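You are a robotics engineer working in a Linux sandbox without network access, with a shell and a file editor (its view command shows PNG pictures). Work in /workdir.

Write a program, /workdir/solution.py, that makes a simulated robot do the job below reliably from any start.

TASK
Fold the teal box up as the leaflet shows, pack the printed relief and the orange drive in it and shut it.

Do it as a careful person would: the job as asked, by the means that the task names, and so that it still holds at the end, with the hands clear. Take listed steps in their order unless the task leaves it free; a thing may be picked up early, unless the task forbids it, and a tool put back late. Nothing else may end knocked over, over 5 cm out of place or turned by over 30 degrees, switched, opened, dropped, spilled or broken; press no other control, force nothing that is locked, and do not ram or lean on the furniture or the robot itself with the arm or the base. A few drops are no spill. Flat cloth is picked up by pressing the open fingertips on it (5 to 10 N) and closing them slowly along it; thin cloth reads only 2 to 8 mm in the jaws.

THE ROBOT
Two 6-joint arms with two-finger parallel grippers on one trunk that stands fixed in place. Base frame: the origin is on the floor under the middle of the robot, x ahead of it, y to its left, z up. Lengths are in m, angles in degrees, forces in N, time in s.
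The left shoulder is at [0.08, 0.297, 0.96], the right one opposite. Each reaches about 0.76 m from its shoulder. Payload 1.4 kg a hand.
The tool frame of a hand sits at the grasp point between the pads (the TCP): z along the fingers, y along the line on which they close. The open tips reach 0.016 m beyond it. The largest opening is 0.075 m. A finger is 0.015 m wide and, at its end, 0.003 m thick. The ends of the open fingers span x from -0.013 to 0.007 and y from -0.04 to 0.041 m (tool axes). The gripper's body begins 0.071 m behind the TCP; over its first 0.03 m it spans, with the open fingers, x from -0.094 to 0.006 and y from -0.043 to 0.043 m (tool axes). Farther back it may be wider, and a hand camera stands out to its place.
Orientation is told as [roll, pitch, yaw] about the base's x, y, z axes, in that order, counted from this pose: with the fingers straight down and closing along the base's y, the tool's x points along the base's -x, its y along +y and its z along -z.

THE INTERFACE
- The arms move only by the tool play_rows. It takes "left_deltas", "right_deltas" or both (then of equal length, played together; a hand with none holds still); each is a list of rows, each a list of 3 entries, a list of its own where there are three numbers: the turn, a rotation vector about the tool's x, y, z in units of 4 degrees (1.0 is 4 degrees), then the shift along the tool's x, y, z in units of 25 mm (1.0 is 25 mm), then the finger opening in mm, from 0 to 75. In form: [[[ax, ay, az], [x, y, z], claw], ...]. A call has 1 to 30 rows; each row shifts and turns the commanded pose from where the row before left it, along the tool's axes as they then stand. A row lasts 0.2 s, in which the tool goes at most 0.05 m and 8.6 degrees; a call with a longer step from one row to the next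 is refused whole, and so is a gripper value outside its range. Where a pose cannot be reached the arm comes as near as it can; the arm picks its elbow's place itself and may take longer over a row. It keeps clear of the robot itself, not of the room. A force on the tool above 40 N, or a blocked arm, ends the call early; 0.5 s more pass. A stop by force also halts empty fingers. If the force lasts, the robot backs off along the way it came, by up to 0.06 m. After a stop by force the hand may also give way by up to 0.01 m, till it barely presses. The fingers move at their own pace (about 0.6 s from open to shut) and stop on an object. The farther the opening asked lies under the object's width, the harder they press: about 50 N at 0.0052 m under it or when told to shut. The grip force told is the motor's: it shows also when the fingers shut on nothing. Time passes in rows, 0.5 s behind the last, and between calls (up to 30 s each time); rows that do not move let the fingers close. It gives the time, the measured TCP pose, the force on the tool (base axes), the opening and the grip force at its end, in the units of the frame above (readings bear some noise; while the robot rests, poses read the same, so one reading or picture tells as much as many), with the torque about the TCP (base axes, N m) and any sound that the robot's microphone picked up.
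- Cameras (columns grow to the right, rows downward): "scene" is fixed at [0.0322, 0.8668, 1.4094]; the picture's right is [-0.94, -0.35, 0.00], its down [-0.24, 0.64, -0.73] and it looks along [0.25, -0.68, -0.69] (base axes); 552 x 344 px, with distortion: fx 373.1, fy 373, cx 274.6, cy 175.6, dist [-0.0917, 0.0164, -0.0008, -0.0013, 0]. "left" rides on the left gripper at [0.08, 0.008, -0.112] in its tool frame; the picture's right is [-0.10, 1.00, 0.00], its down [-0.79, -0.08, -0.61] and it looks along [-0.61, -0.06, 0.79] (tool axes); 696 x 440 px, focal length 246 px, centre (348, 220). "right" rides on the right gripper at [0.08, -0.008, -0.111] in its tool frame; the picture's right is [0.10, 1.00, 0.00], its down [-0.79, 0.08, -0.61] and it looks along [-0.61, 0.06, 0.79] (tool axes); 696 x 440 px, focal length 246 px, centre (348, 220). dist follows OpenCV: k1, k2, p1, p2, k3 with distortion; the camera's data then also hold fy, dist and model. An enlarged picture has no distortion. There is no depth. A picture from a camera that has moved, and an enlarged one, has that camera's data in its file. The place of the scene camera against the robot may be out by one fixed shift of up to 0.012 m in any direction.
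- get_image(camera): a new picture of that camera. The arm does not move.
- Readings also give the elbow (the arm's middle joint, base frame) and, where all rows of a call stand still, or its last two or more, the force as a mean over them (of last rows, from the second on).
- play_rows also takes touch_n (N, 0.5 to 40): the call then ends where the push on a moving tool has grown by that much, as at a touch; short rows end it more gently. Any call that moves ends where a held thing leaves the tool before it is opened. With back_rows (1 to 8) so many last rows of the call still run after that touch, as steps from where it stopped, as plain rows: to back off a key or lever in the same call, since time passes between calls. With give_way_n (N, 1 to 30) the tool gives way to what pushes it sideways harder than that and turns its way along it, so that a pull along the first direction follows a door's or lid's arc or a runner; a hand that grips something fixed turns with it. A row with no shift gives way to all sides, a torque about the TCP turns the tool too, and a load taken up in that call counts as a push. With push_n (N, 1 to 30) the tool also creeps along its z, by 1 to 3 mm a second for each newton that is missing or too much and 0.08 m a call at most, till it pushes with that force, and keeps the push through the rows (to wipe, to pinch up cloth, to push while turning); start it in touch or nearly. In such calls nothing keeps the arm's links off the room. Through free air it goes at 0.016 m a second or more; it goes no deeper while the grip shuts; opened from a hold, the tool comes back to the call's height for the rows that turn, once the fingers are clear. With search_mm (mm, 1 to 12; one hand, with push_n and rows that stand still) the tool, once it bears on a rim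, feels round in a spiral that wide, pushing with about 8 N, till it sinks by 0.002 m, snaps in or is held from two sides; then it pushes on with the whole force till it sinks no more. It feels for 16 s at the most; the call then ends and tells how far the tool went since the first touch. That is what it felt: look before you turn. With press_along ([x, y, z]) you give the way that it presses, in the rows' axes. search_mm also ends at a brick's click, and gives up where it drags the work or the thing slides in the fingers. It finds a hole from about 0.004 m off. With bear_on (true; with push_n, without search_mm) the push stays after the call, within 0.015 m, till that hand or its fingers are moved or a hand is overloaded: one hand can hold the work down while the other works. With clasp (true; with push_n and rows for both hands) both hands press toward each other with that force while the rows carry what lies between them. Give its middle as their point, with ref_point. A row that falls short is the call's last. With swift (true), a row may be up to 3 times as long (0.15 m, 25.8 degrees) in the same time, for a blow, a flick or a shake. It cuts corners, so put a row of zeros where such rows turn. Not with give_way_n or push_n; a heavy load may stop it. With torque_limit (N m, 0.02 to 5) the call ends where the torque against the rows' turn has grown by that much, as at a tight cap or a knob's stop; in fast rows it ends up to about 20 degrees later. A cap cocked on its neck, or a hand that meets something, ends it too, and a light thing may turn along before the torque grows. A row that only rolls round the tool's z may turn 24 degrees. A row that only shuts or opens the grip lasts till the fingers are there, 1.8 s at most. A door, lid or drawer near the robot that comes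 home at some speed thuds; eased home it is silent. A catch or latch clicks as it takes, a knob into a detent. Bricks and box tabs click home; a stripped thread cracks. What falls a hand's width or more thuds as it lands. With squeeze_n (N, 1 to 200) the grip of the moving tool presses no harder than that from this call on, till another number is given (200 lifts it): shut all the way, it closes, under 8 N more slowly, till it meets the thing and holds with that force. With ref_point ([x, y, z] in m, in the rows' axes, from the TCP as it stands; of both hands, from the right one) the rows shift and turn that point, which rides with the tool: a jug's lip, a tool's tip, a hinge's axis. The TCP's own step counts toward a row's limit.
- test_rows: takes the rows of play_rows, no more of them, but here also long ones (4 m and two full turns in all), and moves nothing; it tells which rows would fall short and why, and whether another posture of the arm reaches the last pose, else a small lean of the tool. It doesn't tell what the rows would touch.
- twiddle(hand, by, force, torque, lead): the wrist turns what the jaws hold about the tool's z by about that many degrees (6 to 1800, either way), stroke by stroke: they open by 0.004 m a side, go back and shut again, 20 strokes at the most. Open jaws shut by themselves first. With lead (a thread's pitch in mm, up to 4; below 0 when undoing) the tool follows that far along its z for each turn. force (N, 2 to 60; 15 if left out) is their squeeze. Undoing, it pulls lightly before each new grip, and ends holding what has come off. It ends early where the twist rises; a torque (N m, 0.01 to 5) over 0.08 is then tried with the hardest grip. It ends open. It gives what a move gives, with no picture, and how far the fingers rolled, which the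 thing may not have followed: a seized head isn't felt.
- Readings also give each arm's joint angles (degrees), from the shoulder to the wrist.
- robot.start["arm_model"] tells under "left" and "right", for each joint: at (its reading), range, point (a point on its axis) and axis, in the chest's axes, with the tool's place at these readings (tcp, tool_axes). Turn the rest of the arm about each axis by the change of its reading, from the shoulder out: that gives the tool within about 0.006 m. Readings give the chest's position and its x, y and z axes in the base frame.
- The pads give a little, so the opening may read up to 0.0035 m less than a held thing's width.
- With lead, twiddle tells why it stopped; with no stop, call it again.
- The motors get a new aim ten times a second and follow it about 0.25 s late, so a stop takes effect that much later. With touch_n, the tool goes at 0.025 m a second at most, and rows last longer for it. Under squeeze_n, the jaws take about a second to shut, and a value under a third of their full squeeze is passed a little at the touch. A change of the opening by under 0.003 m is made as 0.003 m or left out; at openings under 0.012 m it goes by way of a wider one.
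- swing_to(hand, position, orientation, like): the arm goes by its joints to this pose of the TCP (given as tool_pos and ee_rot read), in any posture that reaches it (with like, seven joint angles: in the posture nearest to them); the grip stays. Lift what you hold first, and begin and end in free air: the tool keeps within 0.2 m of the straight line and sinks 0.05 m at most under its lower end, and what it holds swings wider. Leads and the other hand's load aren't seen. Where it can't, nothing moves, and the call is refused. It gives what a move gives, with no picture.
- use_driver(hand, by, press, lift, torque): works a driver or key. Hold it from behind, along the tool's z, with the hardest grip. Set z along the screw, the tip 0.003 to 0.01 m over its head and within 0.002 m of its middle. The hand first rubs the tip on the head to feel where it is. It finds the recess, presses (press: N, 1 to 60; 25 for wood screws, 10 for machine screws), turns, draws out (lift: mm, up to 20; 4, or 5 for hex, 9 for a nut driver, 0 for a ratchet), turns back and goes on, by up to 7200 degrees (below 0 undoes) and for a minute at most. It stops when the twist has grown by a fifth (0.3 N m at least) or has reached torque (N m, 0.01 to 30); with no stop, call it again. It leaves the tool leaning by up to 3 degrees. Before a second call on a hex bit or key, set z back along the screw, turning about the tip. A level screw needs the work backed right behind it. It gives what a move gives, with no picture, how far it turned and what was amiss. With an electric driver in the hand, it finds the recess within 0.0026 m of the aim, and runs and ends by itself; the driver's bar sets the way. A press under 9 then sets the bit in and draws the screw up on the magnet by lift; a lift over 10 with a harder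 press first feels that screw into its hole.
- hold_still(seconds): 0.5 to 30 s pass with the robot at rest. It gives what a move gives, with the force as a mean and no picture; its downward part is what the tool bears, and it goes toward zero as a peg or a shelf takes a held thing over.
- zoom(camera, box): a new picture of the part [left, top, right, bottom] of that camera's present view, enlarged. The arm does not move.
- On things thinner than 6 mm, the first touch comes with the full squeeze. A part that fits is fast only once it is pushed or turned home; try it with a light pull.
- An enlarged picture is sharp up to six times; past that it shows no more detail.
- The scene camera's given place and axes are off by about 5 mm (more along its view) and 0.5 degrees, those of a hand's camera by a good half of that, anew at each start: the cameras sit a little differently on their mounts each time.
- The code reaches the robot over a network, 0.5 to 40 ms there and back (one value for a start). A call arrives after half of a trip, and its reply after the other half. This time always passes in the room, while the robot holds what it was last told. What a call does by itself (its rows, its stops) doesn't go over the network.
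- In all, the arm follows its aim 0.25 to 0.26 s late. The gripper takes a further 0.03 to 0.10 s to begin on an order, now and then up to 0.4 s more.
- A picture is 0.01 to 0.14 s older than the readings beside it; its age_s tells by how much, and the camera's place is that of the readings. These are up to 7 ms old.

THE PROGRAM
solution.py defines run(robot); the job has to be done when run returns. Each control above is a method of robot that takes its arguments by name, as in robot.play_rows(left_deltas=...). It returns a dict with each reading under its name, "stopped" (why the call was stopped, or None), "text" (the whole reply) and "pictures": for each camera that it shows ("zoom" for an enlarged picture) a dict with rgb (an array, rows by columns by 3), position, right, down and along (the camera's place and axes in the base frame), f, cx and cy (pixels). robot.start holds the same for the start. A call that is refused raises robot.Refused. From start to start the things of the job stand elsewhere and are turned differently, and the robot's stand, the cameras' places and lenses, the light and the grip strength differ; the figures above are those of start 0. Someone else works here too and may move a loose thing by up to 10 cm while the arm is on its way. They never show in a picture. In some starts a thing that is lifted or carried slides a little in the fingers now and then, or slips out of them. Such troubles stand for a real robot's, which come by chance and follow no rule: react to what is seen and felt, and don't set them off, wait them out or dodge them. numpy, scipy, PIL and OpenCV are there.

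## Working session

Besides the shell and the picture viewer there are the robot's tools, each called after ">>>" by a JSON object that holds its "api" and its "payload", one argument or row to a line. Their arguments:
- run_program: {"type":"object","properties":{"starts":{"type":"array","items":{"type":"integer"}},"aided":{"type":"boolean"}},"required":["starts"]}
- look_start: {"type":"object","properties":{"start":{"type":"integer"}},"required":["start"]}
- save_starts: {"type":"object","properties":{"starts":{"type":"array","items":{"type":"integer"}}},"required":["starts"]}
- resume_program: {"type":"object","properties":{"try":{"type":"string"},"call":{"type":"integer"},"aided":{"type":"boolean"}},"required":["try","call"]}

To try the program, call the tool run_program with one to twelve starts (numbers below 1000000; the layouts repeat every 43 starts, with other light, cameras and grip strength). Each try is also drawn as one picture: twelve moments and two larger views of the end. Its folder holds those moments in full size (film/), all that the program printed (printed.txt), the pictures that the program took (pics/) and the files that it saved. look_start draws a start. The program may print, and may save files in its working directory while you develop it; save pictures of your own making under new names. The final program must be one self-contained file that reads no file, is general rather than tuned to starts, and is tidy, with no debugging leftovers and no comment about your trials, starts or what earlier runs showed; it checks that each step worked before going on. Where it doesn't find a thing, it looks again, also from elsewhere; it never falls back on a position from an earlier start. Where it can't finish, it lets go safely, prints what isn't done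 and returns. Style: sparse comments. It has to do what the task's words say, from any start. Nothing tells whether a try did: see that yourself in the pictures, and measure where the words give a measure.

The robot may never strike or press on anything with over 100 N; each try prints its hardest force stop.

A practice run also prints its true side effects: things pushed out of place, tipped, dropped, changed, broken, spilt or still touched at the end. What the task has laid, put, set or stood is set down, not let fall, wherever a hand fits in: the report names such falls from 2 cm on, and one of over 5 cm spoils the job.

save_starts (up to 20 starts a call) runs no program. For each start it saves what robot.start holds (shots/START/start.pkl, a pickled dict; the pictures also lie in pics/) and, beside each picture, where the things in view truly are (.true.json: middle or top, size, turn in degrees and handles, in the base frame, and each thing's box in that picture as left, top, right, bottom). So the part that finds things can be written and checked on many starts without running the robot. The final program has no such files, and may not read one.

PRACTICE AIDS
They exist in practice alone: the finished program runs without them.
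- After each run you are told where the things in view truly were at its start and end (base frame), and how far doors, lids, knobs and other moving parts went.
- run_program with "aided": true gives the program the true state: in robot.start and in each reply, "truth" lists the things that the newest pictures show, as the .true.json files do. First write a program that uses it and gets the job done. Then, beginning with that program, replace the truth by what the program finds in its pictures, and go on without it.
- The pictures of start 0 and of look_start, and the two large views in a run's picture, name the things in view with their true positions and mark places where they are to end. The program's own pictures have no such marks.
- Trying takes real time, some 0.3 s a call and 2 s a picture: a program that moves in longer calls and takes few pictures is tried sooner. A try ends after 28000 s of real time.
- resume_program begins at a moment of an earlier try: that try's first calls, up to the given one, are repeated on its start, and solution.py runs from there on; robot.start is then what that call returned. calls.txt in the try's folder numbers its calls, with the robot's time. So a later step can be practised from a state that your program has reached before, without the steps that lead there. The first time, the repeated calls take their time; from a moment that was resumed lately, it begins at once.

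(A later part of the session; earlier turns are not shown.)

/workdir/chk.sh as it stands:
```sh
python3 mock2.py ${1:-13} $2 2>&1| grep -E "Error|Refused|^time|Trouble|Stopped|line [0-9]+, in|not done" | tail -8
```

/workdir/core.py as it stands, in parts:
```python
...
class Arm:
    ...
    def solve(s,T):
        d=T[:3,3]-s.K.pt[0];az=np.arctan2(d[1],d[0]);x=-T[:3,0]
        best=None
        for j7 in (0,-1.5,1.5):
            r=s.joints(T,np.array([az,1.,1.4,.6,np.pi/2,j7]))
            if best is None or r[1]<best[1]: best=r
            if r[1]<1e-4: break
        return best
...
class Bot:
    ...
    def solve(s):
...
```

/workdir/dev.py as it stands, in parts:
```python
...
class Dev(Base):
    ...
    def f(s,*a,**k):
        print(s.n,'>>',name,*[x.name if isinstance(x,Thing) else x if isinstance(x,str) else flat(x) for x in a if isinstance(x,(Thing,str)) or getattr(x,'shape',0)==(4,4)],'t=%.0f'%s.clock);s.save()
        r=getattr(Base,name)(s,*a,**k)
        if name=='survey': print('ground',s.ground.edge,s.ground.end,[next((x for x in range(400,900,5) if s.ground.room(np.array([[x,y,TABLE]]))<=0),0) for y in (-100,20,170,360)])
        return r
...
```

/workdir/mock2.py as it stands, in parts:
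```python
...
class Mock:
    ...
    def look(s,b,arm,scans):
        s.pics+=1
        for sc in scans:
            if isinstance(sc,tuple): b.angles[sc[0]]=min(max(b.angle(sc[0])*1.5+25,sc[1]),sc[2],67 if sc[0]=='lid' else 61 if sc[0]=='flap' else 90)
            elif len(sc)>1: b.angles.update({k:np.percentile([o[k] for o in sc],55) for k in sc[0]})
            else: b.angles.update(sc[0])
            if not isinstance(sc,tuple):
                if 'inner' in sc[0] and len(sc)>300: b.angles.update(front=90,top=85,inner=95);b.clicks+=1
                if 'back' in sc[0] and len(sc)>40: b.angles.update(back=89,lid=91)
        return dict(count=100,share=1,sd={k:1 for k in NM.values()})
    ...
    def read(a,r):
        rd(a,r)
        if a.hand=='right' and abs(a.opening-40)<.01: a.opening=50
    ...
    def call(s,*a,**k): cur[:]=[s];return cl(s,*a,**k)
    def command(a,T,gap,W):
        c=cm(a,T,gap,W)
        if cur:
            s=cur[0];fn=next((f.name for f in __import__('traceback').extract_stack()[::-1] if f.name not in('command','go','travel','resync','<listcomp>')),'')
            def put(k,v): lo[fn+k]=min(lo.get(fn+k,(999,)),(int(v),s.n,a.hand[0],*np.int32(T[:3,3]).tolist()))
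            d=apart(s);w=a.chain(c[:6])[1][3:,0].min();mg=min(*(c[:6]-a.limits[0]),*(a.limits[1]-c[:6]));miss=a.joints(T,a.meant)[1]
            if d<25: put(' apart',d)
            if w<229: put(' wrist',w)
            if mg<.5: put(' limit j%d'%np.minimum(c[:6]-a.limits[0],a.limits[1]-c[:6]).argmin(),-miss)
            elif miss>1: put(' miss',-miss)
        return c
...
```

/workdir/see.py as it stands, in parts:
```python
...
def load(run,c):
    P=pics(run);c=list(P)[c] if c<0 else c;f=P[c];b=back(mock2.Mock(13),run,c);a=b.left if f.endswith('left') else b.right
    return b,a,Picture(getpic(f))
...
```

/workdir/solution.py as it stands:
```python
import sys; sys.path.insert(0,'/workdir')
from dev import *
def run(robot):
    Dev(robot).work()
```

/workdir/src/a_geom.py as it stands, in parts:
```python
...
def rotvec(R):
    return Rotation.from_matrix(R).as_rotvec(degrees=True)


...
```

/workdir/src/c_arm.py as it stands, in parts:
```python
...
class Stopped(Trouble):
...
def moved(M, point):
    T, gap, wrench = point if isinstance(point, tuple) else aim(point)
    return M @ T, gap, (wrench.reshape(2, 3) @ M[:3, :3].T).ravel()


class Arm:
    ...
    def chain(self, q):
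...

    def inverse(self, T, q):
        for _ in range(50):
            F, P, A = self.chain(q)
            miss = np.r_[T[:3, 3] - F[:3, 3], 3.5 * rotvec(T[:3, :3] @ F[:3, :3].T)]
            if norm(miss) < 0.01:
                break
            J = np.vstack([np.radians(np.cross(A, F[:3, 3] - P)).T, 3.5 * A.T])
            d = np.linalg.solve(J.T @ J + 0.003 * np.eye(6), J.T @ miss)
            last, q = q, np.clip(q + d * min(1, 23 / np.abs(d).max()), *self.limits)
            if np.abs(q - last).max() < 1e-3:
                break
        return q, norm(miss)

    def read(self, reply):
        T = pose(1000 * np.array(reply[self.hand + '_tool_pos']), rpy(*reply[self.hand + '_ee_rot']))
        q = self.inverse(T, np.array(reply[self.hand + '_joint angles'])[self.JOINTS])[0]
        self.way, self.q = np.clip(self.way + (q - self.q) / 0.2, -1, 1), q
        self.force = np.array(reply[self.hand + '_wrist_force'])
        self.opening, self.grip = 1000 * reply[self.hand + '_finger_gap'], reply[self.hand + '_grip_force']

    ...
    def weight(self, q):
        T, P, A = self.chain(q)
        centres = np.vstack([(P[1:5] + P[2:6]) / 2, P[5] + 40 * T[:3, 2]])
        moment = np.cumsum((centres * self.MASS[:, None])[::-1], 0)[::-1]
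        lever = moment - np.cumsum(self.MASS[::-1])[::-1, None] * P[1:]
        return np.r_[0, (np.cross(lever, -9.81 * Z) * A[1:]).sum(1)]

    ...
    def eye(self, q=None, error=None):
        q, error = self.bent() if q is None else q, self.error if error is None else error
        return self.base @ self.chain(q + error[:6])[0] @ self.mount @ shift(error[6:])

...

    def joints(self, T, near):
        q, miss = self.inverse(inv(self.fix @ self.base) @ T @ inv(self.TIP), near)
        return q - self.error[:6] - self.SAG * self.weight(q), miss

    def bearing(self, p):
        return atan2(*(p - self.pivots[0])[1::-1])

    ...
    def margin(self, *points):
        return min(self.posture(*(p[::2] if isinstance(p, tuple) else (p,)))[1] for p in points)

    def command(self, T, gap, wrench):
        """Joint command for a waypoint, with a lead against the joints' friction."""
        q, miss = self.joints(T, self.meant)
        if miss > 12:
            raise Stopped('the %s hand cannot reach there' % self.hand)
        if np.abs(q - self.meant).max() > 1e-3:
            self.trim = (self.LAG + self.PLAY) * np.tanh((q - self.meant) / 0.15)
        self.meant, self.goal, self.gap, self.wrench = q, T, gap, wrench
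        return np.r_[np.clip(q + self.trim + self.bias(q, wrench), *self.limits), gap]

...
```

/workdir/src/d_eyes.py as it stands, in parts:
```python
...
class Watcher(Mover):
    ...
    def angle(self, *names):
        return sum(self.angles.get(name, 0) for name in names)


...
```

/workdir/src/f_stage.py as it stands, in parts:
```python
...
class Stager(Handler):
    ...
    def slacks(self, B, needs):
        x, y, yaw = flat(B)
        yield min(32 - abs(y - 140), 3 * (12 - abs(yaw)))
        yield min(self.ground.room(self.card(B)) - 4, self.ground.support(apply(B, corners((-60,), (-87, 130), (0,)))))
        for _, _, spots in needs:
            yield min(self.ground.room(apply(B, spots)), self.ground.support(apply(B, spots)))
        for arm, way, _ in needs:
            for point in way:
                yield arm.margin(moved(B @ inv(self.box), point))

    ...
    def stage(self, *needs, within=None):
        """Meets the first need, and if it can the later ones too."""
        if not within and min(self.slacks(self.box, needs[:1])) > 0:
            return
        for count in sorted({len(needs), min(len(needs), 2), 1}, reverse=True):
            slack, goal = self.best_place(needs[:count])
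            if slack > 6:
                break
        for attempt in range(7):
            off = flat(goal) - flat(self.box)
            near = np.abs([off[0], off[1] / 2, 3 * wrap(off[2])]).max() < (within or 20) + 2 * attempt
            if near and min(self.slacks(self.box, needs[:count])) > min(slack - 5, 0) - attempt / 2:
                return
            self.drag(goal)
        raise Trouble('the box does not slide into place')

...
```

```bash
cd /workdir; python3 - <<'E'
import re
p='src/f_stage.py';s=open(p).read()
s=s.replace("""                yield arm.margin(moved(B @ inv(self.box), point))""","""                yield arm.margin(moved(B, point))""")
s=s.replace('''        """Meets the first need, and if it can the later ones too."""
''','''        """Meets the first need, and if it can the later ones too."""
        needs = [(arm, [moved(inv(self.box), point) for point in way], spots) for arm, way, spots in needs]
''')
open(p,'w').write(s)
p='mock2.py';s=open(p).read()
s=s.replace("""    def command(a,T,gap,W):
        c=cm(a,T,gap,W)
""","""    def command(a,T,gap,W):
        try: c=cm(a,T,gap,W)
        except Stopped:
            print('UNREACH',[f.name for f in __import__('traceback').extract_stack()[-6:-1]],T[:3,3],T[:3,2]*10,a.meant,a.joints(T,a.meant)[0]);raise
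""")
s=s.replace("b.angle(sc[0])*1.5+25","b.angle(sc[0])*1.5+(90 if 'ear' in sc[0] else 25)")
open(p,'w').write(s)
E
timeout 550 python3 mock2.py 13 2>&1 | cut -c1-260 | grep -v " in \[" | tail -70; python3 -c "
from dev import *
a=Arm(pickle.load(open('shots/13/start.pkl','rb')),'left');print(a.limits,a.pivots,a.zero)"
```

```text
12 >> survey t=26
ground 255.0 -350 [605, 625, 655, 0]
15 >> fold_sides t=33
15 >> drag [405. 140.   0.] t=33
25 >> raise_flap side+ t=53
47 >> raise_flap side- t=98
68 >> tuck_ears t=140
78 ear 0 
85 ear 0 
99 ear 8 
106 ear 0 
110 >> build_front t=222
122 >> poke t=239
129 >> rise t=250
135 >> roll_over t=261
154 >> crease_lid t=283
156 >> raise_flap wing+ t=288
178 >> raise_flap wing- t=334
200 >> raise_flap flap t=377
213 >> pack t=397
216 spy relief None
216 spy drive None
220 >> take relief [ 405.  -168.3  171. ] t=407
229 >> put [438. 144. -90.] t=420
UNREACH ['f', 'pack', 'park', 'travel', 'go'] [508.4   7.3 886.6] [ 1.1  4.  -9.1] [ 33.8  75.3   1.6  83.7  72.9 -33.5] [ 31.4  76.4   1.6  87.2  73.6 -32.2]
Trouble: the right hand cannot reach there
234 >> recover t=427
240 >> pack t=439
243 spy relief 1.00 1.00 [438. 142.  90.] [ 35. 310. -81.]
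243 spy drive None
247 >> take drive [ 538.8 -240.8  114. ] t=449
257 >> put [372. 144. -90.] t=466
266 spy relief 1.00 1.00 [438. 142.  90.] [ 35. 310. -81.]
266 spy drive 1.00 1.00 [372. 142.  90.] [-166.  381.  -24.]
268 >> shut t=485
268 >> steady t=485
277 >> raise_lid t=495
285 >> swing_lid t=508
UNREACH ['f', 'shut', 'f', 'swing_lid', 'go'] [447.  471.7 810. ] [ 0.  -4.7 -8.8] [-29.3  63.3  39.2  88.   69.4 -31.5] [-30.8  70.   33.6  88.   66.1 -34.1]
Trouble: the left hand cannot reach there
285 >> recover t=508
UNREACH ['run', 'work', 'f', 'recover', 'go'] [448.5 473.6 846.1] [ 0.1 -4.  -9.2] [-29.3  63.3  39.2  88.   69.4 -31.5] [-29.7  64.8  33.8  88.   69.5 -31.9]
While drawing back: the left hand cannot reach there
288 >> shut t=514
288 >> steady t=514
294 >> swing_lid t=523
UNREACH ['f', 'shut', 'f', 'swing_lid', 'go'] [447.  471.7 810. ] [-0.  -4.7 -8.8] [-29.3  63.3  39.2  88.   69.4 -31.5] [-30.8  70.   33.6  88.   66.1 -34.1]
Trouble: the left hand cannot reach there
294 >> recover t=523
UNREACH ['run', 'work', 'f', 'recover', 'go'] [448.5 473.6 846.1] [ 0.1 -4.  -9.2] [-29.3  63.3  39.2  88.   69.4 -31.5] [-29.7  64.8  33.8  88.   69.5 -31.9]
While drawing back: the left hand cannot reach there
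297 >> shut t=530
297 >> steady t=530
303 >> swing_lid t=538
UNREACH ['f', 'shut', 'f', 'swing_lid', 'go'] [447.  471.7 810. ] [-0.  -4.7 -8.8] [-29.3  63.3  39.2  88.   69.4 -31.5] [-30.8  70.   33.6  88.   66.1 -34.1]
Trouble: the left hand cannot reach there
303 >> recover t=538
UNREACH ['run', 'work', 'f', 'recover', 'go'] [448.5 473.6 846.1] [ 0.1 -4.  -9.2] [-29.3  63.3  39.2  88.   69.4 -31.5] [-29.7  64.8  33.8  88.   69.5 -31.9]
While drawing back: the left hand cannot reach there
306 >> shut t=545
306 >> steady t=545
312 >> swing_lid t=553
UNREACH ['f', 'shut', 'f', 'swing_lid', 'go'] [447.  471.7 810. ] [ 0.  -4.7 -8.8] [-29.3  63.3  39.2  88.   69.4 -31.5] [-30.8  70.   33.6  88.   66.1 -34.1]
Trouble: the left hand cannot reach there
312 >> recover t=553
UNREACH ['run', 'work', 'f', 'recover', 'go'] [448.5 473.6 846.1] [ 0.1 -4.  -9.2] [-29.3  63.3  39.2  88.   69.4 -31.5] [-29.7  64.8  33.8  88.   69.5 -31.9]
While drawing back: the left hand cannot reach there
Not done: shut the lid
time 560 pics 33 cpu 7 {'park limit j2': (-5, 234, 'r', 500, 31, 882), 'recover limit j2': (0, 234, 'r', 498, 29, 878), 'recover miss': (-2, 234, 'r', 493, 7, 928), 'lift limit j3': (-2, 235, 'r', 493, 7, 928), 'lift miss': (-4, 235, 'r', 493, 7, 929), 'swing_
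[[-148.  -88.    2.  -88.    2. -118.]
 [ 173.  118.  175.   88.  178.  118.]] [[  60.   300.   919.1]
 [  76.2  288.3  960. ]
 [ 166.   223.4 1199.6]
 [ 370.4   75.8 1190.7]
 [ 402.3   52.7 1116.6]
 [ 370.3   76.  1081.4]] [35.8 24.8 81.  74.3 90.2 35.9]
```

```bash
cd /workdir; python3 - <<'E'
p='src/c_arm.py';s=open(p).read()
old=s[s.index("    def inverse(self, T, q):"):s.index("    def read(self, reply):")]
new='''    def inverse(self, T, q, bounds=(-180, 180), weight=3.5):
        """weight: how many mm of miss a degree of miss counts for."""
        for _ in range(50):
            F, P, A = self.chain(q)
            miss = np.r_[T[:3, 3] - F[:3, 3], weight * rotvec(T[:3, :3] @ F[:3, :3].T)]
            if norm(miss) < 0.01:
                break
            J = np.vstack([np.radians(np.cross(A, F[:3, 3] - P)).T, weight * A.T])
            for _ in range(2):
                d = np.linalg.solve(J.T @ J + 0.003 * np.eye(6), J.T @ miss)
                J[:, (q <= bounds[0]) & (d < 0) | (q >= bounds[1]) & (d > 0)] = 0
            last, q = q, np.clip(q + d * min(1, 23 / (np.abs(d).max() + 1e-9)), *bounds)
            if np.abs(q - last).max() < 1e-3:
                break
        return q, norm(miss)

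'''
s=s.replace(old,new)
old=s[s.index("    def joints(self, T, near):"):s.index("    def bearing(self, p):")]
new='''    def joints(self, T, near, weight=3.5):
        offset = self.error[:6] + self.SAG * self.weight(near)
        bounds = self.limits + offset + [[1, 1, 16, 1, 1, 1], [-1] * 6]
        q, miss = self.inverse(inv(self.fix @ self.base) @ T @ inv(self.TIP), near + offset, bounds, weight)
        return q - self.error[:6] - self.SAG * self.weight(q), miss

'''
s=s.replace(old,new)
s=s.replace('''        if miss > 12:
            raise Stopped(''','''        if miss > 0.1:
            q, miss = self.joints(T, self.meant, 0.4)
        if miss > 8:
            raise Stopped(''')
s=s.replace('''"""Joint command for a waypoint, with a lead against the joints' friction."""''','''"""Joint command for a waypoint, with a lead against the joints' friction. At a limit, the tilt yields."""''')
open(p,'w').write(s)
E
cat st/lid80.py | head -60; timeout 550 python3 mock2.py 13 2>&1 | cut -c1-560 | grep -v " in \[" | tail -22
```

```text
import sys; sys.path.insert(0,'/workdir')
from dev import *
G=('back','lid','flap','wing+','wing-','back ear+','back ear-')
def face(be,la,r,off=1.5): return [0,1.5]+43*ray(be)+r*ray(be+la)+off*ray(be+la-90)
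def lift(b,L,fl):
    c=Crease(b,L,[0,86.7],[0,1],1)
    def mid(t,r,gap,shut=None):
        roll=t+fl-90;p=face(.85*t,.15*t,162.8,0)+r*ray(t+fl)
        return c.tips(*(p-gap/2*ray(roll)),roll,gap,shut=shut)
    b.travel(L,mid(0,85,26));b.go(L,mid(0,42,26));b.settle(L);b.go(L,mid(0,16,26),pace=12)
    b.go(L,*[mid(0,16,3,0)]*4,squeeze_n=12);b.st(c,'grip',*G)
    b.go(L,*[mid(t,16,3,0) for t in (5,10,20,30,40,50,58,65)],pace=18);b.shot();b.st(c,'up',*G)
    b.go(L,*[mid(t,16,3,0) for t in (50,40,28)],pace=22)
    b.go(L,*[mid(28,16,30)]*3,mid(28,55,30));b.shot();b.st(c,'free',*G)
def push(b,L):
    c=Crease(b,L,[42,86.7],[0,1],1);I=lambda p,roll=-36:c.tips(*p,roll,0)
    tip=lambda be,la,h=30:face(be,la,164,4)-h*ray(max(be+la,59))
    b.go(L,I((235,140),-15),I((245,70),-28),I((215,30)),I(tip(13,0)));b.st(c,'under',*G)
    for part in (((22,2),(30,4),(42,7),(54,9)),((66,11),(78,12),(90,14)),((91,25),(91,35),(91,45),(91,55),(91,63))):
        b.go(L,*[I(tip(*k)) for k in part],pace=15);b.st(c,part[-1],*G)
def tuck(b,R,L,fl):
    f=Crease(b,R,[-18,-86.6],[0,-1],-1);f.lean=20;c=Crease(b,L,[-18,86.7],[0,1],1)
    F=lambda p:np.array([-p[0]-173.3,p[1]])
    def pair(phi,a,force=0,up=0,more=0):
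        K=face(91,phi-91,162.8,0);A=F(K-22*ray(phi)+(1.5+up)*ray(phi-90));O=F(K+22*ray(phi+a)+(1.5+up)*ray(phi+a-90));v=O-A
        d=-force*ray(180-phi)
        return f.tips(*(A-more*ray(180-phi)),atan2(v[1],v[0]),norm(v),d)
    T=R.goal;out=-b.box[:3,1]
    on=lambda la,up,roll,gap:f.tips(*F(face(91,la,141,1.5+up)),roll,gap)
    b.angles.update(back=91,lid=62)
    b.look(R,('lid',50,75),span=20)
    b.go(R,on(62,16,-18,65),on(68,0,-18,65),pace=10);b.st(f,'take',*G)
    b.go(L,raised(L.goal,15),c.tips(45,90,-30,0),c.tips(35,30,-12,0),c.tips(30,6,-12,0));b.settle(L)
    b.go(L,c.tips(8,5,-12,0),c.tips(8,0,-12,0),c.tips(8,0,-12,0,(0,-15)),pace=6);b.st(c,'stop',*G)
    b.go(R,on(68,0,2,65));b.look(R,('lid',60,78));b.shot();b.go(R,on(68,0,2,65),pair(159,fl-12));b.st(f,'over',*G)
    b.go(R,*[pair(160,a,5*(a-fl)/(100-fl)) for a in np.linspace(fl,102,7)],squeeze_n=30);b.st(f,'bent',*G)
    more=0
    for _ in range(3):
        e=R.miss()@out
        if abs(e)<2: break
        more+=e;want=R.goal;b.go(R,pair(160,102,5+.25*more));b.st(f,'more %.1f'%e,*G)
    b.go(R,*[pair(p,102,5+.25*more) for p in (163,166,169,172)]);b.st(f,'in',*G);b.shot()
    A=F(face(91,81,141));b.go(R,*[f.tips(*A,-25,45)]*2);b.st(f,'open',*G)
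    A=F(face(91,90,141));b.go(R,f.tips(*A,-5,55,(0,-3)),f.tips(*A,0,55,(0,-12)),pace=6);b.st(f,'press',*G);b.hold(5)
    b.go(R,f.tips(*A,0,55),f.tips(A[0],A[1]+15,0,55),pace=6);b.st(f,'rel',*G);b.shot()
    b.go(L,c.tips(8,0,-12,0),c.tips(14,5,-12,0),c.tips(50,60,-12,0));b.hold(5);b.shot();print(b.ang(*G))
def run(robot):
    b=back(robot,79,415);L,R=b.arms;fl=61
    tuck(b,R,L,fl)
154 >> crease_lid t=283
156 >> raise_flap wing+ t=288
178 >> raise_flap wing- t=334
200 >> raise_flap flap t=377
213 >> pack t=397
216 spy relief None
216 spy drive None
220 >> take relief [ 405.  -168.3  171. ] t=407
229 >> put [438. 144. -90.] t=420
238 spy relief 1.00 1.00 [438. 142.  90.] [ 35. 310. -81.]
238 spy drive None
242 >> take drive [ 538.8 -240.8  114. ] t=443
252 >> put [372. 144. -90.] t=460
261 spy relief 1.00 1.00 [438. 142.  90.] [ 35. 310. -81.]
261 spy drive 1.00 1.00 [372. 142.  90.] [-166.  381.  -24.]
263 >> shut t=478
263 >> steady t=478
272 >> raise_lid t=489
280 >> swing_lid t=501
284 >> tuck t=513
The box is folded, packed and shut.
time 553 pics 33 cpu 7 {'swing_lid miss': (-3, 280, 'l', 447, 461, 890), 'tuck apart': (21, 284, 'r', 387, 77, 853)}
```

```bash
cd /workdir; mkdir -p mk; cat > mall.sh <<'E'
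for s in ${@:-$(seq 0 31)}; do echo $s; done | OMP_NUM_THREADS=1 OPENBLAS_NUM_THREADS=1 xargs -P2 -I{} sh -c 'timeout 250 python3 mock2.py {} > mk/{}.txt 2>&1'
for s in ${@:-$(seq 0 31)}; do echo "$s: drag $(grep -c '>> drag' mk/$s.txt) take $(grep -c '>> take' mk/$s.txt) pull $(grep -c '>> pull' mk/$s.txt) $(grep -E 'Error|Trouble|Not done' mk/$s.txt | sort -u | cut -c1-60| tr '\n' '|') $(grep '^time' mk/$s.txt | sed 's/np.int64//g; s/[(),:{}'"'"']//g' | cut -c1-230)"; done
E
time sh mall.sh
```

```text
0: drag 2 take 3 pull 1  time 607 pics 34 cpu 12 push_ear apart 18 110 r 418 91 755 tuck apart 21 314 r 337 77 853
1: drag 1 take 3 pull 0  time 576 pics 33 cpu 10 tuck apart 21 301 r 366 77 853
2: drag 1 take 2 pull 4 Not done: pack the relief and the drive; shut the lid|Trouble: the relief is out of reach| time 539 pics 29 cpu 16 
3: drag 1 take 0 pull 4 Not done: pack the relief and the drive; shut the lid|Trouble: the drive is out of reach| time 474 pics 28 cpu 15 push_ear apart 24 98 r 424 86 755
4: drag 1 take 3 pull 0  time 583 pics 33 cpu 10 inspect miss -3 231 l 435 147 890 swing_lid miss -11 296 l 477 443 890 tuck apart 21 300 r 417 59 853
5: drag 1 take 2 pull 0  time 555 pics 33 cpu 8 tuck apart 21 284 r 377 77 853
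6: drag 1 take 3 pull 1  time 593 pics 33 cpu 11 swing_lid miss -3 307 l 447 461 890 tuck apart 21 311 r 387 77 853
7: drag 2 take 2 pull 0  time 580 pics 34 cpu 8 swing_lid miss -11 289 l 467 461 890 tuck apart 21 293 r 407 77 853
8: drag 2 take 3 pull 0  time 608 pics 34 cpu 10 tuck apart 21 310 r 372 77 853
9: drag 1 take 3 pull 0  time 576 pics 33 cpu 9 tuck apart 21 300 r 367 77 853
10: drag 1 take 2 pull 0  time 557 pics 33 cpu 7 tuck apart 21 283 r 367 77 853
11: drag 2 take 2 pull 1  time 592 pics 34 cpu 11 tuck apart 21 302 r 371 75 853
12: drag 1 take 3 pull 1  time 598 pics 33 cpu 11 tuck apart 21 311 r 367 77 853
13: drag 1 take 2 pull 0  time 553 pics 33 cpu 7 swing_lid miss -3 280 l 447 461 890 tuck apart 21 284 r 387 77 853
14: drag 2 take 3 pull 0  time 592 pics 34 cpu 10 tuck apart 21 306 r 361 93 853
15: drag 1 take 3 pull 1  time 586 pics 33 cpu 10 tuck apart 21 307 r 367 77 853
16: drag 2 take 2 pull 0  time 565 pics 34 cpu 8 tuck apart 21 288 r 336 77 853
17: drag 3 take 3 pull 1  time 647 pics 35 cpu 12 tuck apart 21 329 r 367 77 853
18: drag 1 take 1 pull 4 Not done: pack the relief and the drive; shut the lid|Trouble: the drive is out of reach| time 518 pics 29 cpu 17 
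19: drag 1 take 4 pull 0  time 599 pics 33 cpu 11 tuck apart 21 314 r 367 77 853
20: drag 1 take 2 pull 1  time 579 pics 33 cpu 11 swing_lid miss -7 289 l 457 461 890 tuck apart 21 293 r 397 77 853
21: drag 1 take 4 pull 0  time 611 pics 33 cpu 12 tuck apart 21 319 r 367 77 853
22: drag 1 take 3 pull 0  time 579 pics 33 cpu 10 tuck apart 21 301 r 367 77 853
23: drag 2 take 2 pull 0  time 564 pics 34 cpu 9 tuck apart 21 288 r 357 77 853
24: drag 1 take 3 pull 0  time 581 pics 33 cpu 9 swing_lid miss -11 297 l 467 461 890 tuck apart 21 301 r 407 77 853
25: drag 1 take 3 pull 0  time 578 pics 33 cpu 10 tuck apart 21 301 r 367 77 853
26: drag 1 take 3 pull 0  time 575 pics 33 cpu 9 tuck apart 21 301 r 367 77 853
27: drag 1 take 2 pull 0  time 555 pics 33 cpu 8 swing_lid miss -7 279 l 457 461 890 tuck apart 21 283 r 397 77 853
28: drag 1 take 4 pull 0  time 593 pics 33 cpu 11 tuck apart 21 314 r 366 77 853
29: drag 1 take 2 pull 0  time 554 pics 33 cpu 9 inspect miss -2 214 l 435 146 890 swing_lid miss -11 279 l 477 443 890 tuck apart 21 283 r 417 59 853
30: drag 1 take 2 pull 0  time 555 pics 33 cpu 8 swing_lid miss -3 279 l 446 461 890 tuck apart 21 283 r 386 77 853
31: drag 1 take 3 pull 0  time 577 pics 33 cpu 10 tuck apart 21 299 r 367 77 853
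real	2m54.525s
user	5m40.097s
sys	0m2.341s
```

>>> {"api": "run_program", "payload": {
  "starts": [13,5,10],
  "aided": true
}}

```text
start 13: the program ran to its end; ended at 647 s after 416 calls; force stops 1, the hardest at 40 N; side effects: none; picture: runs/082_start13/film.png
truly, at the start (base frame, m): teal box middle [0.419, 0.055, 0.741], turned -10.0 degrees; printed relief middle [0.403, -0.168, 0.752], turned 171.0 degrees; teal box inside top [0.419, 0.056, 0.743], turned -10.0 degrees; orange drive middle [0.538, -0.239, 0.749], turned 114.0 degrees; teal box left side middle [0.317, 0.073, 0.741], turned to 0.0 degrees (shut 90.0, open 0.0); teal box left back ear middle [0.337, 0.179, 0.741], turned to 0.0 degrees (shut 90.0, open 0.0); teal box left front ear middle [0.298, -0.035, 0.741], turned to -0.0 degrees (shut 90.0, open 0.0); teal box back wall middle [0.438, 0.161, 0.741], turned to -0.0 degrees (shut 90.0, open 0.0); teal box front wall middle [0.399, -0.052, 0.741], turned to -0.0 degrees (shut 90.0, open 0.0); teal box wall top middle [0.395, -0.076, 0.741], turned to 0.0 degrees (shut 90.0, open 0.0); teal box inner wall middle [0.39, -0.1, 0.741], turned to 0.0 degrees (shut 90.0, open 0.0); teal box right side middle [0.52, 0.036, 0.741], turned to 0.0 degrees (shut 90.0, open 0.0); teal box left lid wing middle [0.365, 0.282, 0.741], turned to 0.0 degrees (shut 90.0, open 0.0); teal box right back ear middle [0.539, 0.142, 0.741], turned to 0.0 degrees (shut 90.0, open 0.0); teal box lid middle [0.457, 0.262, 0.741], turned to 0.0 degrees (shut 90.0, open 0.0); teal box right front ear middle [0.5, -0.072, 0.741], turned to -0.0 degrees (shut 90.0, open 0.0)
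truly, at the end (base frame, m): teal box middle [0.4, 0.139, 0.741], turned -3.0 degrees; printed relief middle [0.403, -0.168, 0.752], turned 171.0 degrees; teal box inside top [0.4, 0.141, 0.743], turned -3.0 degrees; orange drive middle [0.538, -0.239, 0.749], turned 114.0 degrees; teal box left lid wing middle [0.316, 0.357, 0.742], turned to 0.3 degrees (shut 90.0, open 0.0); teal box lid flap middle [0.414, 0.449, 0.742], turned to 0.0 degrees (shut 90.0, open 0.0); teal box lid middle [0.409, 0.35, 0.742], turned to -0.2 degrees (shut 90.0, open 0.0); teal box left back ear middle [0.337, 0.225, 0.77], turned to 91.3 degrees (shut 90.0, open 0.0); teal box back wall middle [0.405, 0.247, 0.742], turned to 0.1 degrees (shut 90.0, open 0.0); teal box right lid wing middle [0.503, 0.349, 0.742], turned to 0.2 degrees (shut 90.0, open 0.0); teal box right back ear middle [0.467, 0.22, 0.769], turned to 89.0 degrees (shut 90.0, open 0.0); teal box left side middle [0.31, 0.143, 0.762], turned to 68.2 degrees (shut 90.0, open 0.0); teal box right side middle [0.487, 0.135, 0.762], turned to 73.7 degrees (shut 90.0, open 0.0); teal box left front ear middle [0.331, 0.053, 0.771], turned to 77.1 degrees (shut 90.0, open 0.0)
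truly, parts that move: teal box left side turns from 90 (shut) to 0 (open) degrees: 0 at the start, 0 to 123.6 on the way, 68.2 at the end; teal box left back ear turns from 90 (shut) to 0 (open) degrees: 0 at the start, 0 to 158.1 on the way, 91.3 at the end; teal box left front ear turns from 90 (shut) to 0 (open) degrees: -0 at the start, -0 to 138.3 on the way, 77.1 at the end; teal box back wall turns from 90 (shut) to 0 (open) degrees: -0 at the start, -0.2 to 2.4 on the way, 0.1 at the end; teal box front wall turns from 90 (shut) to 0 (open) degrees: -0 at the start, -0 to 91.2 on the way, 48.5 at the end; teal box wall top turns from 90 (shut) to 0 (open) degrees: 0 at the start, -1.5 to 13.9 on the way, 1.3 at the end; teal box inner wall turns from 90 (shut) to 0 (open) degrees: 0 at the start, -1.1 to 12.5 on the way, 1.4 at the end; teal box right side turns from 90 (shut) to 0 (open) degrees: 0 at the start, 0 to 137.9 on the way, 73.7 at the end
 27.9] out [22.5 -0.5] F [-2.8 -9.7 14.5] gap 54.7 0 
310 rock in [-18.8  29.6] out [25.4 -1.4] F [-0.9  3.9  8.8] gap 54.0 0 
315 rock in [-24.5  27.8] out [22.2 -0.7] F [ -2.1 -10.9  13.5] gap 54.7 1 
317 rock in [-18.9  30.1] out [25.3 -0.9] F [1.5 4.8 5.7] gap 54.0 0 
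322 rock in [-23.5  28.3] out [22.7 -0.6] F [-2.2 -9.1 12.3] gap 54.5 0 
324 STOP stopped in row 10 (right hand): the held thing left the tool; the commanded pose is now the measured one
Trouble: a move was cut short: stopped in row 10 (right hand): the held thing left the tool; the commanded pose is now the measured one
324 >> recover t=515
332 >> build_front t=531
338 spy relief 0.93 1.00 [ 398. -169.  170.] [-5. -1. -1.]
338 spy drive None
340 spy drive None
342 spy drive 0.77 1.00 [ 529. -247.  118.] [-9. -8.  4.]
351 look r 162 0.85 [393.4 132.8  -3.6] [-5.6 -7.2 -0.6] fro=83/49 top=0/1 inn=95/1 fe-=103/77 fe+=103/75
351 >> roll_over t=554
354 a in [-14.6  77.5] out [27.8 46.8] F [-1.5 -1.3  0.3] gap 52.4 0 fro=56 fe+=78
355 c in [-32.6  31. ] out [11.7  3.1] F [-1.3 -2.   3. ] gap 52.4 1 fro=49 fe+=75
356 look r 136 0.60 [392.6 132.1  -3.4] [-6.4 -7.9 -0.4] fro=89/49 top=71/1 inn=18/1 fe-=102/77 be+=84/89 fe+=103/75
357 rock in [-26.8  32.1] out [17.2  0.6] F [0.4 5.2 7.4] gap 54.1 0 fro=44
362 rock in [-31.7  29.2] out [15.   0.4] F [ -4.2 -11.8  13.6] gap 54.9 2 
363 rock in [-25.9  31.3] out [18.1 -0.1] F [-0.6  3.6  6.7] gap 54.1 0 
368 rock in [-31.7  28.9] out [15.1  0.3] F [ -3.  -10.1  13.4] gap 54.9 1 
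369 rock in [-26.1  30.7] out [18.3 -0.1] F [-0.7  5.1  4.9] gap 54.1 0 
374 rock in [-31.7  29.3] out [15.   0.5] F [-6.  -9.3 12.4] gap 54.9 2 
376 clamp in [-6.5 13.7] out [-2.9 13.6] F [-0.8 -1.   4.3] gap 3.6 2 fe-=88 fro=85 fe+=88
378 look r 135 0.49 [394.4 130.8  -2.9] [-5.6 -9.2  0.1] fro=35/49 top=38/1 inn=99/1 s-=88/68 fe-=90/77 s+=83/74 be+=83/89 fe+=89/75
378 >> roll_over t=588
382 a in [-14.3  75.4] out [27.7 45.2] F [-2.6 -1.3  0.1] gap 51.7 0 fe-=77 fro=58 fe+=78
383 c in [-31.5  24.5] out [12.5 -2.7] F [-2.  -1.9  0.1] gap 51.7 0 fro=49 fe+=75
Trouble: the box is not where it was expected
386 >> recover t=596
392 >> build_front t=611
397 spy relief 0.93 1.00 [ 397. -171.  169.] [-6. -3. -2.]
397 spy drive None
399 spy drive None
401 spy drive 0.77 1.00 [ 529. -245.  116.] [-9. -6.  2.]
Trouble: the box is not where it was expected
410 >> recover t=632
Not done: roll the front wall over; raise the wings and the flap; pack the relief and the drive; shut the lid

start 5: the program ran to its end; ended at 820 s after 492 calls; force stops 1, the hardest at 40 N; side effects: none; picture: runs/082_start5/film.png
truly, at the start (base frame, m): teal box middle [0.492, 0.023, 0.741], turned -3.0 degrees; printed relief middle [0.367, -0.213, 0.752], turned 2.0 degrees; teal box inside top [0.492, 0.024, 0.743], turned -3.0 degrees; orange drive middle [0.572, -0.335, 0.749], turned 17.0 degrees; teal box left back ear middle [0.394, 0.136, 0.741], turned to 0.0 degrees (shut 90.0, open 0.0); teal box left side middle [0.389, 0.028, 0.741], turned to 0.0 degrees (shut 90.0, open 0.0); teal box left lid wing middle [0.409, 0.241, 0.741], turned to 0.0 degrees (shut 90.0, open 0.0); teal box back wall middle [0.497, 0.131, 0.741], turned to -0.0 degrees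 (shut 90.0, open 0.0); teal box left front ear middle [0.383, -0.082, 0.741], turned to -0.0 degrees (shut 90.0, open 0.0); teal box lid middle [0.502, 0.234, 0.741], turned to 0.0 degrees (shut 90.0, open 0.0); teal box front wall middle [0.486, -0.085, 0.741], turned to -0.0 degrees (shut 90.0, open 0.0); teal box wall top middle [0.485, -0.11, 0.741], turned to 0.0 degrees (shut 90.0, open 0.0); teal box inner wall middle [0.483, -0.135, 0.741], turned to 0.0 degrees (shut 90.0, open 0.0); teal box right back ear middle [0.6, 0.125, 0.741], turned to 0.0 degrees (shut 90.0, open 0.0); teal box right side middle [0.595, 0.017, 0.741], turned to 0.0 degrees (shut 90.0, open 0.0); teal box lid flap middle [0.508, 0.332, 0.741], turned to 0.0 degrees (shut 90.0, open 0.0)
truly, at the end (base frame, m): teal box middle [0.408, 0.136, 0.741], turned 3.0 degrees; printed relief middle [0.367, -0.213, 0.752], turned 2.0 degrees; teal box inside top [0.408, 0.138, 0.743], turned 3.0 degrees; orange drive middle [0.572, -0.335, 0.749], turned 17.0 degrees; teal box lid flap middle [0.39, 0.445, 0.747], turned to 0.0 degrees (shut 90.0, open 0.0); teal box left lid wing middle [0.303, 0.344, 0.745], turned to 0.2 degrees (shut 90.0, open 0.0); teal box lid middle [0.396, 0.347, 0.745], turned to -1.6 degrees (shut 90.0, open 0.0); teal box right lid wing middle [0.489, 0.355, 0.745], turned to 0.2 degrees (shut 90.0, open 0.0); teal box left back ear middle [0.341, 0.215, 0.768], turned to 90.5 degrees (shut 90.0, open 0.0); teal box back wall middle [0.402, 0.244, 0.742], turned to 2.6 degrees (shut 90.0, open 0.0); teal box right back ear middle [0.469, 0.221, 0.77], turned to 95.4 degrees (shut 90.0, open 0.0); teal box left side middle [0.322, 0.131, 0.763], turned to 76.8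 degrees (shut 90.0, open 0.0); teal box right side middle [0.497, 0.141, 0.762], turned to 71.5 degrees (shut 90.0, open 0.0); teal box left front ear middle [0.353, 0.045, 0.769], turned to 81.1 degrees (shut 90.0, open 0.0); teal box inner wall middle [0.415, 0.025, 0.792], turned to 66.0 degrees (shut 90.0, open 0.0)
truly, parts that move: teal box left back ear turns from 90 (shut) to 0 (open) degrees: 0 at the start, -1 to 157.4 on the way, 90.5 at the end; teal box left side turns from 90 (shut) to 0 (open) degrees: 0 at the start, 0 to 134.7 on the way, 76.8 at the end; teal box left lid wing turns from 90 (shut) to 0 (open) degrees: 0 at the start, 0 to 0.4 on the way, 0.2 at the end; teal box back wall turns from 90 (shut) to 0 (open) degrees: -0 at the start, -0.2 to 3 on the way, 2.6 at the end; teal box left front ear turns from 90 (shut) to 0 (open) degrees: -0 at the start, -1.1 to 142.3 on the way, 81.1 at the end; teal box lid turns from 90 (shut) to 0 (open) degrees: 0 at the start, -1.9 to 0.1 on the way, -1.6 at the end; teal box front wall turns from 90 (shut) to 0 (open) degrees: -0 at the start, -0.1 to 96.4 on the way, 39.6 at the end; teal box wall top turns from 90 (shut) to 0 (open) degrees: 0 at the start, -1.5 to 71.2 on the way, 20 at the end
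.4 32 fe-=87 fro=81 top=3 inn=100 s+=80 fe+=102
420 look r 165 0.57 [388.9 133.8   3.8] [-20.1  -2.2   0.8] fro=49/47 top=48/18 inn=61/67 s-=86/79 fe-=90/79 s+=86/79 fe+=90/77
420 >> roll_over t=702
424 a in [-21.4  77.8] out [20.4 47.2] F [ 1.3 -0.2  0.1] gap 51.7 0 bac=2 fe-=79 fro=49 top=22 inn=67 fe+=78
425 c in [-59.   80.7] out [-19.4  48.7] F [-2.6 -4.2 13.6] gap 51.0 0 s-=88 fe-=124 fro=92 top=37 s+=89 fe+=126
426 look r 204 0.78 [391.1 137.3   3.4] [-17.9   1.3   0.4] fro=96/92 top=90/37 inn=15/66 fe-=103/124 fe+=103/126
427 rock in [-43.4  81.4] out [ 1.  51.2] F [-0.1  1.8  7.4] gap 53.7 0 s-=82 fe-=86 fro=71 inn=74 s+=82 fe+=86
428 rock in [-61.2  79.9] out [-17.1  48.6] F [-0.8 -2.   3.5] gap 54.1 0 fe-=93 fro=89 inn=75 fe+=91
430 rock in [-11.3  61.9] out [35.2 34.3] F [ 0.7 -0.4  2.5] gap 54.1 0 s-=80 fe-=80 fro=22 top=34 inn=78 fe+=75
431 rock in [-52.1  43.2] out [-6.2 14.5] F [-1.   0.   0.6] gap 54.1 0 s-=78 fe-=87 fro=14 top=53 inn=120 s+=66 fe+=83
436 rock in [-44.2  36.4] out [-1.3  4.6] F [-0.9  6.8  5. ] gap 53.4 0 fe-=81 top=48 inn=128 fe+=74
437 rock in [-52.4  35.9] out [-8.1  4.8] F [-2.2 -3.8  8.8] gap 54.1 0 fe-=84 fro=9 inn=126
439 clamp in [-16.9   3.2] out [-12.6   3.1] F [1.  0.5 1. ] gap 4.4 0 fro=11 top=46 inn=124 s+=63
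Trouble: the box is not where it was expected
443 >> recover t=729
449 >> build_front t=745
454 spy relief 0.97 1.00 [ 345. -213.    1.] [-22.   0.  -1.]
454 spy drive 0.87 0.75 [ 551. -332.   18.] [-21.   3.   1.]
456 spy drive None
458 spy drive 0.79 1.00 [ 552. -337.   17.] [-20.  -2.   0.]
467 look r 238 0.55 [394.9 131.8   4.4] [-14.1  -4.2   1.4] fro=9/10 top=37/43 inn=3/121 s-=88/77 s+=88/56 fe+=89/80
467 >> rise t=766
471 rise in [-7.7 53.2] out [-7.7 53.2] F [-1.2 -1.3  1.9] gap 0.0 15 fe-=81 lid=-2 fro=43 top=30 inn=81 s+=69 fe+=90
474 look r 131 0.54 [392.6 128.9   4.8] [-16.4  -7.1   1.8] fro=32/25 top=10/26 inn=5/75 s-=88/77 fe-=90/81 s+=85/69 fe+=89/74
474 >> rise t=783
476 rise in [-7.6 52.7] out [-7.6 52.7] F [-0.7 -1.4  2.8] gap 0.0 28 fro=53 inn=77 fe+=93
479 look r 113 0.56 [389.7 134.9   4.1] [-19.3  -2.1   1.1] fro=28/26 top=71/26 inn=3/75 s-=88/77 fe-=90/81 s+=83/70 fe+=89/74
479 >> rise t=795
481 rise in [ 4.6 38.5] out [ 4.6 38.5] F [-0.4 -3.9 -0.3] gap 0.0 20 s-=77 fe-=88 fro=84 top=20 inn=66 s+=71 fe+=102
Trouble: the box is not where it was expected
486 >> recover t=806
Not done: roll the front wall over; raise the wings and the flap; pack the relief and the drive; shut the lid

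start 10: the program ran to its end; ended at 1461 s after 852 calls; force stops 0; side effects: none; picture: runs/082_start10/film.png
truly, at the start (base frame, m): teal box middle [0.447, -0.016, 0.741], turned -27.0 degrees; printed relief middle [0.389, -0.267, 0.752], turned 79.0 degrees; teal box inside top [0.448, -0.014, 0.743], turned -27.0 degrees; orange drive middle [0.628, -0.201, 0.749], turned -34.0 degrees; teal box inner wall middle [0.376, -0.157, 0.741], turned to 0.0 degrees (shut 90.0, open 0.0); teal box wall top middle [0.387, -0.135, 0.741], turned to -0.0 degrees (shut 90.0, open 0.0); teal box front wall middle [0.398, -0.113, 0.741], turned to -0.0 degrees (shut 90.0, open 0.0); teal box left front ear middle [0.306, -0.068, 0.741], turned to -0.0 degrees (shut 90.0, open 0.0); teal box right front ear middle [0.489, -0.161, 0.741], turned to -0.0 degrees (shut 90.0, open 0.0); teal box left lid wing middle [0.46, 0.217, 0.741], turned to 0.0 degrees (shut 90.0, open 0.0); teal box left side middle [0.355, 0.03, 0.741], turned to 0.0 degrees (shut 90.0, open 0.0); teal box right side middle [0.539, -0.062, 0.741], turned to 0.0 degrees (shut 90.0, open 0.0); teal box left back ear middle [0.404, 0.126, 0.741], turned to 0.0 degrees (shut 90.0, open 0.0); teal box lid flap middle [0.587, 0.261, 0.741], turned to 0.0 degrees (shut 90.0, open 0.0); teal box lid middle [0.542, 0.173, 0.741], turned to 0.0 degrees (shut 90.0, open 0.0); teal box back wall middle [0.496, 0.081, 0.741], turned to -0.0 degrees (shut 90.0, open 0.0)
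truly, at the end (base frame, m): teal box middle [0.395, 0.155, 0.741], turned -3.0 degrees; printed relief middle [0.389, -0.267, 0.752], turned 79.0 degrees; teal box inside top [0.395, 0.157, 0.743], turned -3.0 degrees; orange drive middle [0.628, -0.201, 0.749], turned -34.0 degrees; teal box left lid wing middle [0.312, 0.374, 0.742], turned to 0.2 degrees (shut 90.0, open 0.0); teal box lid flap middle [0.41, 0.465, 0.742], turned to 0.0 degrees (shut 90.0, open 0.0); teal box lid middle [0.405, 0.366, 0.742], turned to -0.3 degrees (shut 90.0, open 0.0); teal box left back ear middle [0.333, 0.242, 0.77], turned to 88.9 degrees (shut 90.0, open 0.0); teal box back wall middle [0.4, 0.264, 0.742], turned to 0.2 degrees (shut 90.0, open 0.0); teal box right lid wing middle [0.498, 0.365, 0.742], turned to 0.1 degrees (shut 90.0, open 0.0); teal box right back ear middle [0.464, 0.233, 0.77], turned to 95.4 degrees (shut 90.0, open 0.0); teal box left side middle [0.306, 0.16, 0.762], turned to 71.0 degrees (shut 90.0, open 0.0); teal box right side middle [0.483, 0.151, 0.762], turned to 71.0 degrees (shut 90.0, open 0.0); teal box left front ear middle [0.328, 0.074, 0.771], turned to 87.5 degrees (shut 90.0, open 0.0); teal box inner wall middle [0.39, 0.052, 0.807], turned to 1.4 degrees (shut 90.0, open 0.0); teal box wall top middle [0.39, 0.049, 0.783], turned to 34.2 degrees (shut 90.0, open 0.0)
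truly, parts that move: teal box inner wall turns from 90 (shut) to 0 (open) degrees: 0 at the start, -0.9 to 14.7 on the way, 1.4 at the end; teal box wall top turns from 90 (shut) to 0 (open) degrees: -0 at the start, -1.2 to 63.2 on the way, 34.2 at the end; teal box front wall turns from 90 (shut) to 0 (open) degrees: -0 at the start, -0.1 to 110 on the way, 62.1 at the end; teal box left front ear turns from 90 (shut) to 0 (open) degrees: -0 at the start, -1 to 153 on the way, 87.5 at the end; teal box right front ear turns from 90 (shut) to 0 (open) degrees: -0 at the start, -0.2 to 153 on the way, 87.2 at the end; teal box left lid wing turns from 90 (shut) to 0 (open) degrees: 0 at the start, 0 to 0.5 on the way, 0.2 at the end; teal box left side turns from 90 (shut) to 0 (open) degrees: 0 at the start, 0 to 134.7 on the way, 71 at the end; teal box right side turns from 90 (shut) to 0 (open) degrees: 0 at the start, 0 to 128.1 on the way, 71 at the end
 out [75.3 40.9] F [ 0.9 -6.6  2.2] gap 25.6 3 inn=12 top=14 fro=17
789 look r 244 0.91 [397.2 154.   -3.1] [ 3.2 -0.  -0.1] fro=2/3 top=0/-0 inn=0/0
789 >> poke t=1365
794 edge in [64.7  5.2] out [89.7 -0.1] F [ -0.5 -10.1   3.3] gap 25.5 4 inn=-1 top=-1 fro=3
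795 arc in [49.6 49.6] out [74.3 44. ] F [ 1.4 -5.7  1.5] gap 25.3 3 inn=12 top=13 fro=21
798 look r 252 0.87 [398.3 153.3  -3.2] [ 4.3 -0.7 -0.2] fro=3/5 top=4/-0 inn=0/0
798 >> poke t=1379
802 edge in [64.   5.3] out [88.7 -0.2] F [-0.7 -9.9  4.9] gap 25.3 5 inn=-1 top=-1 fro=3
803 arc in [47.6 50.7] out [72.1 45.1] F [ 0.4 -5.9  0.9] gap 25.1 3 inn=11 top=12 fro=23
806 look r 251 0.88 [398.  153.7  -3.1] [ 4.  -0.3 -0.1] fro=5/7 top=4/0 inn=0/0
806 >> rise t=1392
810 rise in [-2.5 48.9] out [-2.5 48.9] F [-2.2 -4.6  3.5] gap 0.0 46 inn=2 top=3 fro=94 fe-=107 fe+=104 s+=72
813 look r 195 0.73 [396.  155.6  -2.7] [2.  0.6 0.3] fro=53/51 top=0/1 inn=0/1
813 >> roll_over t=1405
817 a in [-22.6  83.4] out [18.5 51.8] F [-1.9 -1.9  2.2] gap 51.9 0 inn=12 top=14 fe-=111 fe+=106 s-=74
818 c in [-44.4  58.8] out [-2.1 27.7] F [-1.1 -6.   7.4] gap 52.5 3 inn=15 top=49 fro=98 fe-=123 fe+=124 s-=73
819 look r 134 0.86 [397.7 157.   -2.8] [3.7 2.  0.2] fro=97/98 top=53/49 inn=12/15 fe-=103/123 fe+=103/124
820 rock in [-25.8  57.1] out [17.  26.9] F [0.6 1.5 8.2] gap 52.4 3 inn=12 fro=96 fe-=118 fe+=118 s+=74
822 rock in [-36.8  54.8] out [ 8.7 23.8] F [-1.5 -9.7  8.8] gap 55.0 0 top=54 fro=99 fe-=129 fe+=132
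824 rock in [-26.4  54.3] out [18.5 21.9] F [-0.8  1.1  5.3] gap 55.4 2 fro=97 fe-=125 fe+=126
827 rock in [-40.3  55.7] out [ 5.3 24.9] F [-1.3 -7.7  8.3] gap 55.0 0 fe-=129 fe+=131 s-=75
829 rock in [-29.6  54. ] out [15.3 21.3] F [0.3 1.8 7.9] gap 55.6 3 top=57 fe-=126 fe+=127
832 rock in [-36.3  54.3] out [ 9.  23.1] F [-0.5 -7.4  7.9] gap 55.0 0 fe-=128 fe+=129
834 clamp in [-23.4  45.6] out [-18.4  45.2] F [-1.3 -1.4 12.5] gap 5.0 1 inn=2 top=63 fro=110 fe-=153 fe+=153 s-=62 s+=62
838 look r 164 0.52 [399.1 156.4  -3.1] [ 4.1  1.4 -0.1] fro=60/62 top=37/34 inn=0/2 s-=88/65 s+=88/61
838 >> roll_over t=1433
842 a in [-19.4  73.5] out [23.1 42.9] F [-0.4 -1.5  1.1] gap 52.4 0 top=37 fro=91 fe-=102 fe+=103 s-=66
843 c in [-40.4  56.2] out [ 2.1 25.9] F [-0.2 -5.8  7.4] gap 52.2 0 inn=9 top=53 fro=101 fe-=132 fe+=133 s-=72 s+=71
Trouble: the box is not where it was expected
846 >> recover t=1445
Not done: roll the front wall over; raise the wings and the flap; pack the relief and the drive; shut the lid
```

```bash
ls /workdir/runs | tail -4
```

```text
081_start13
082_start10
082_start13
082_start5
```

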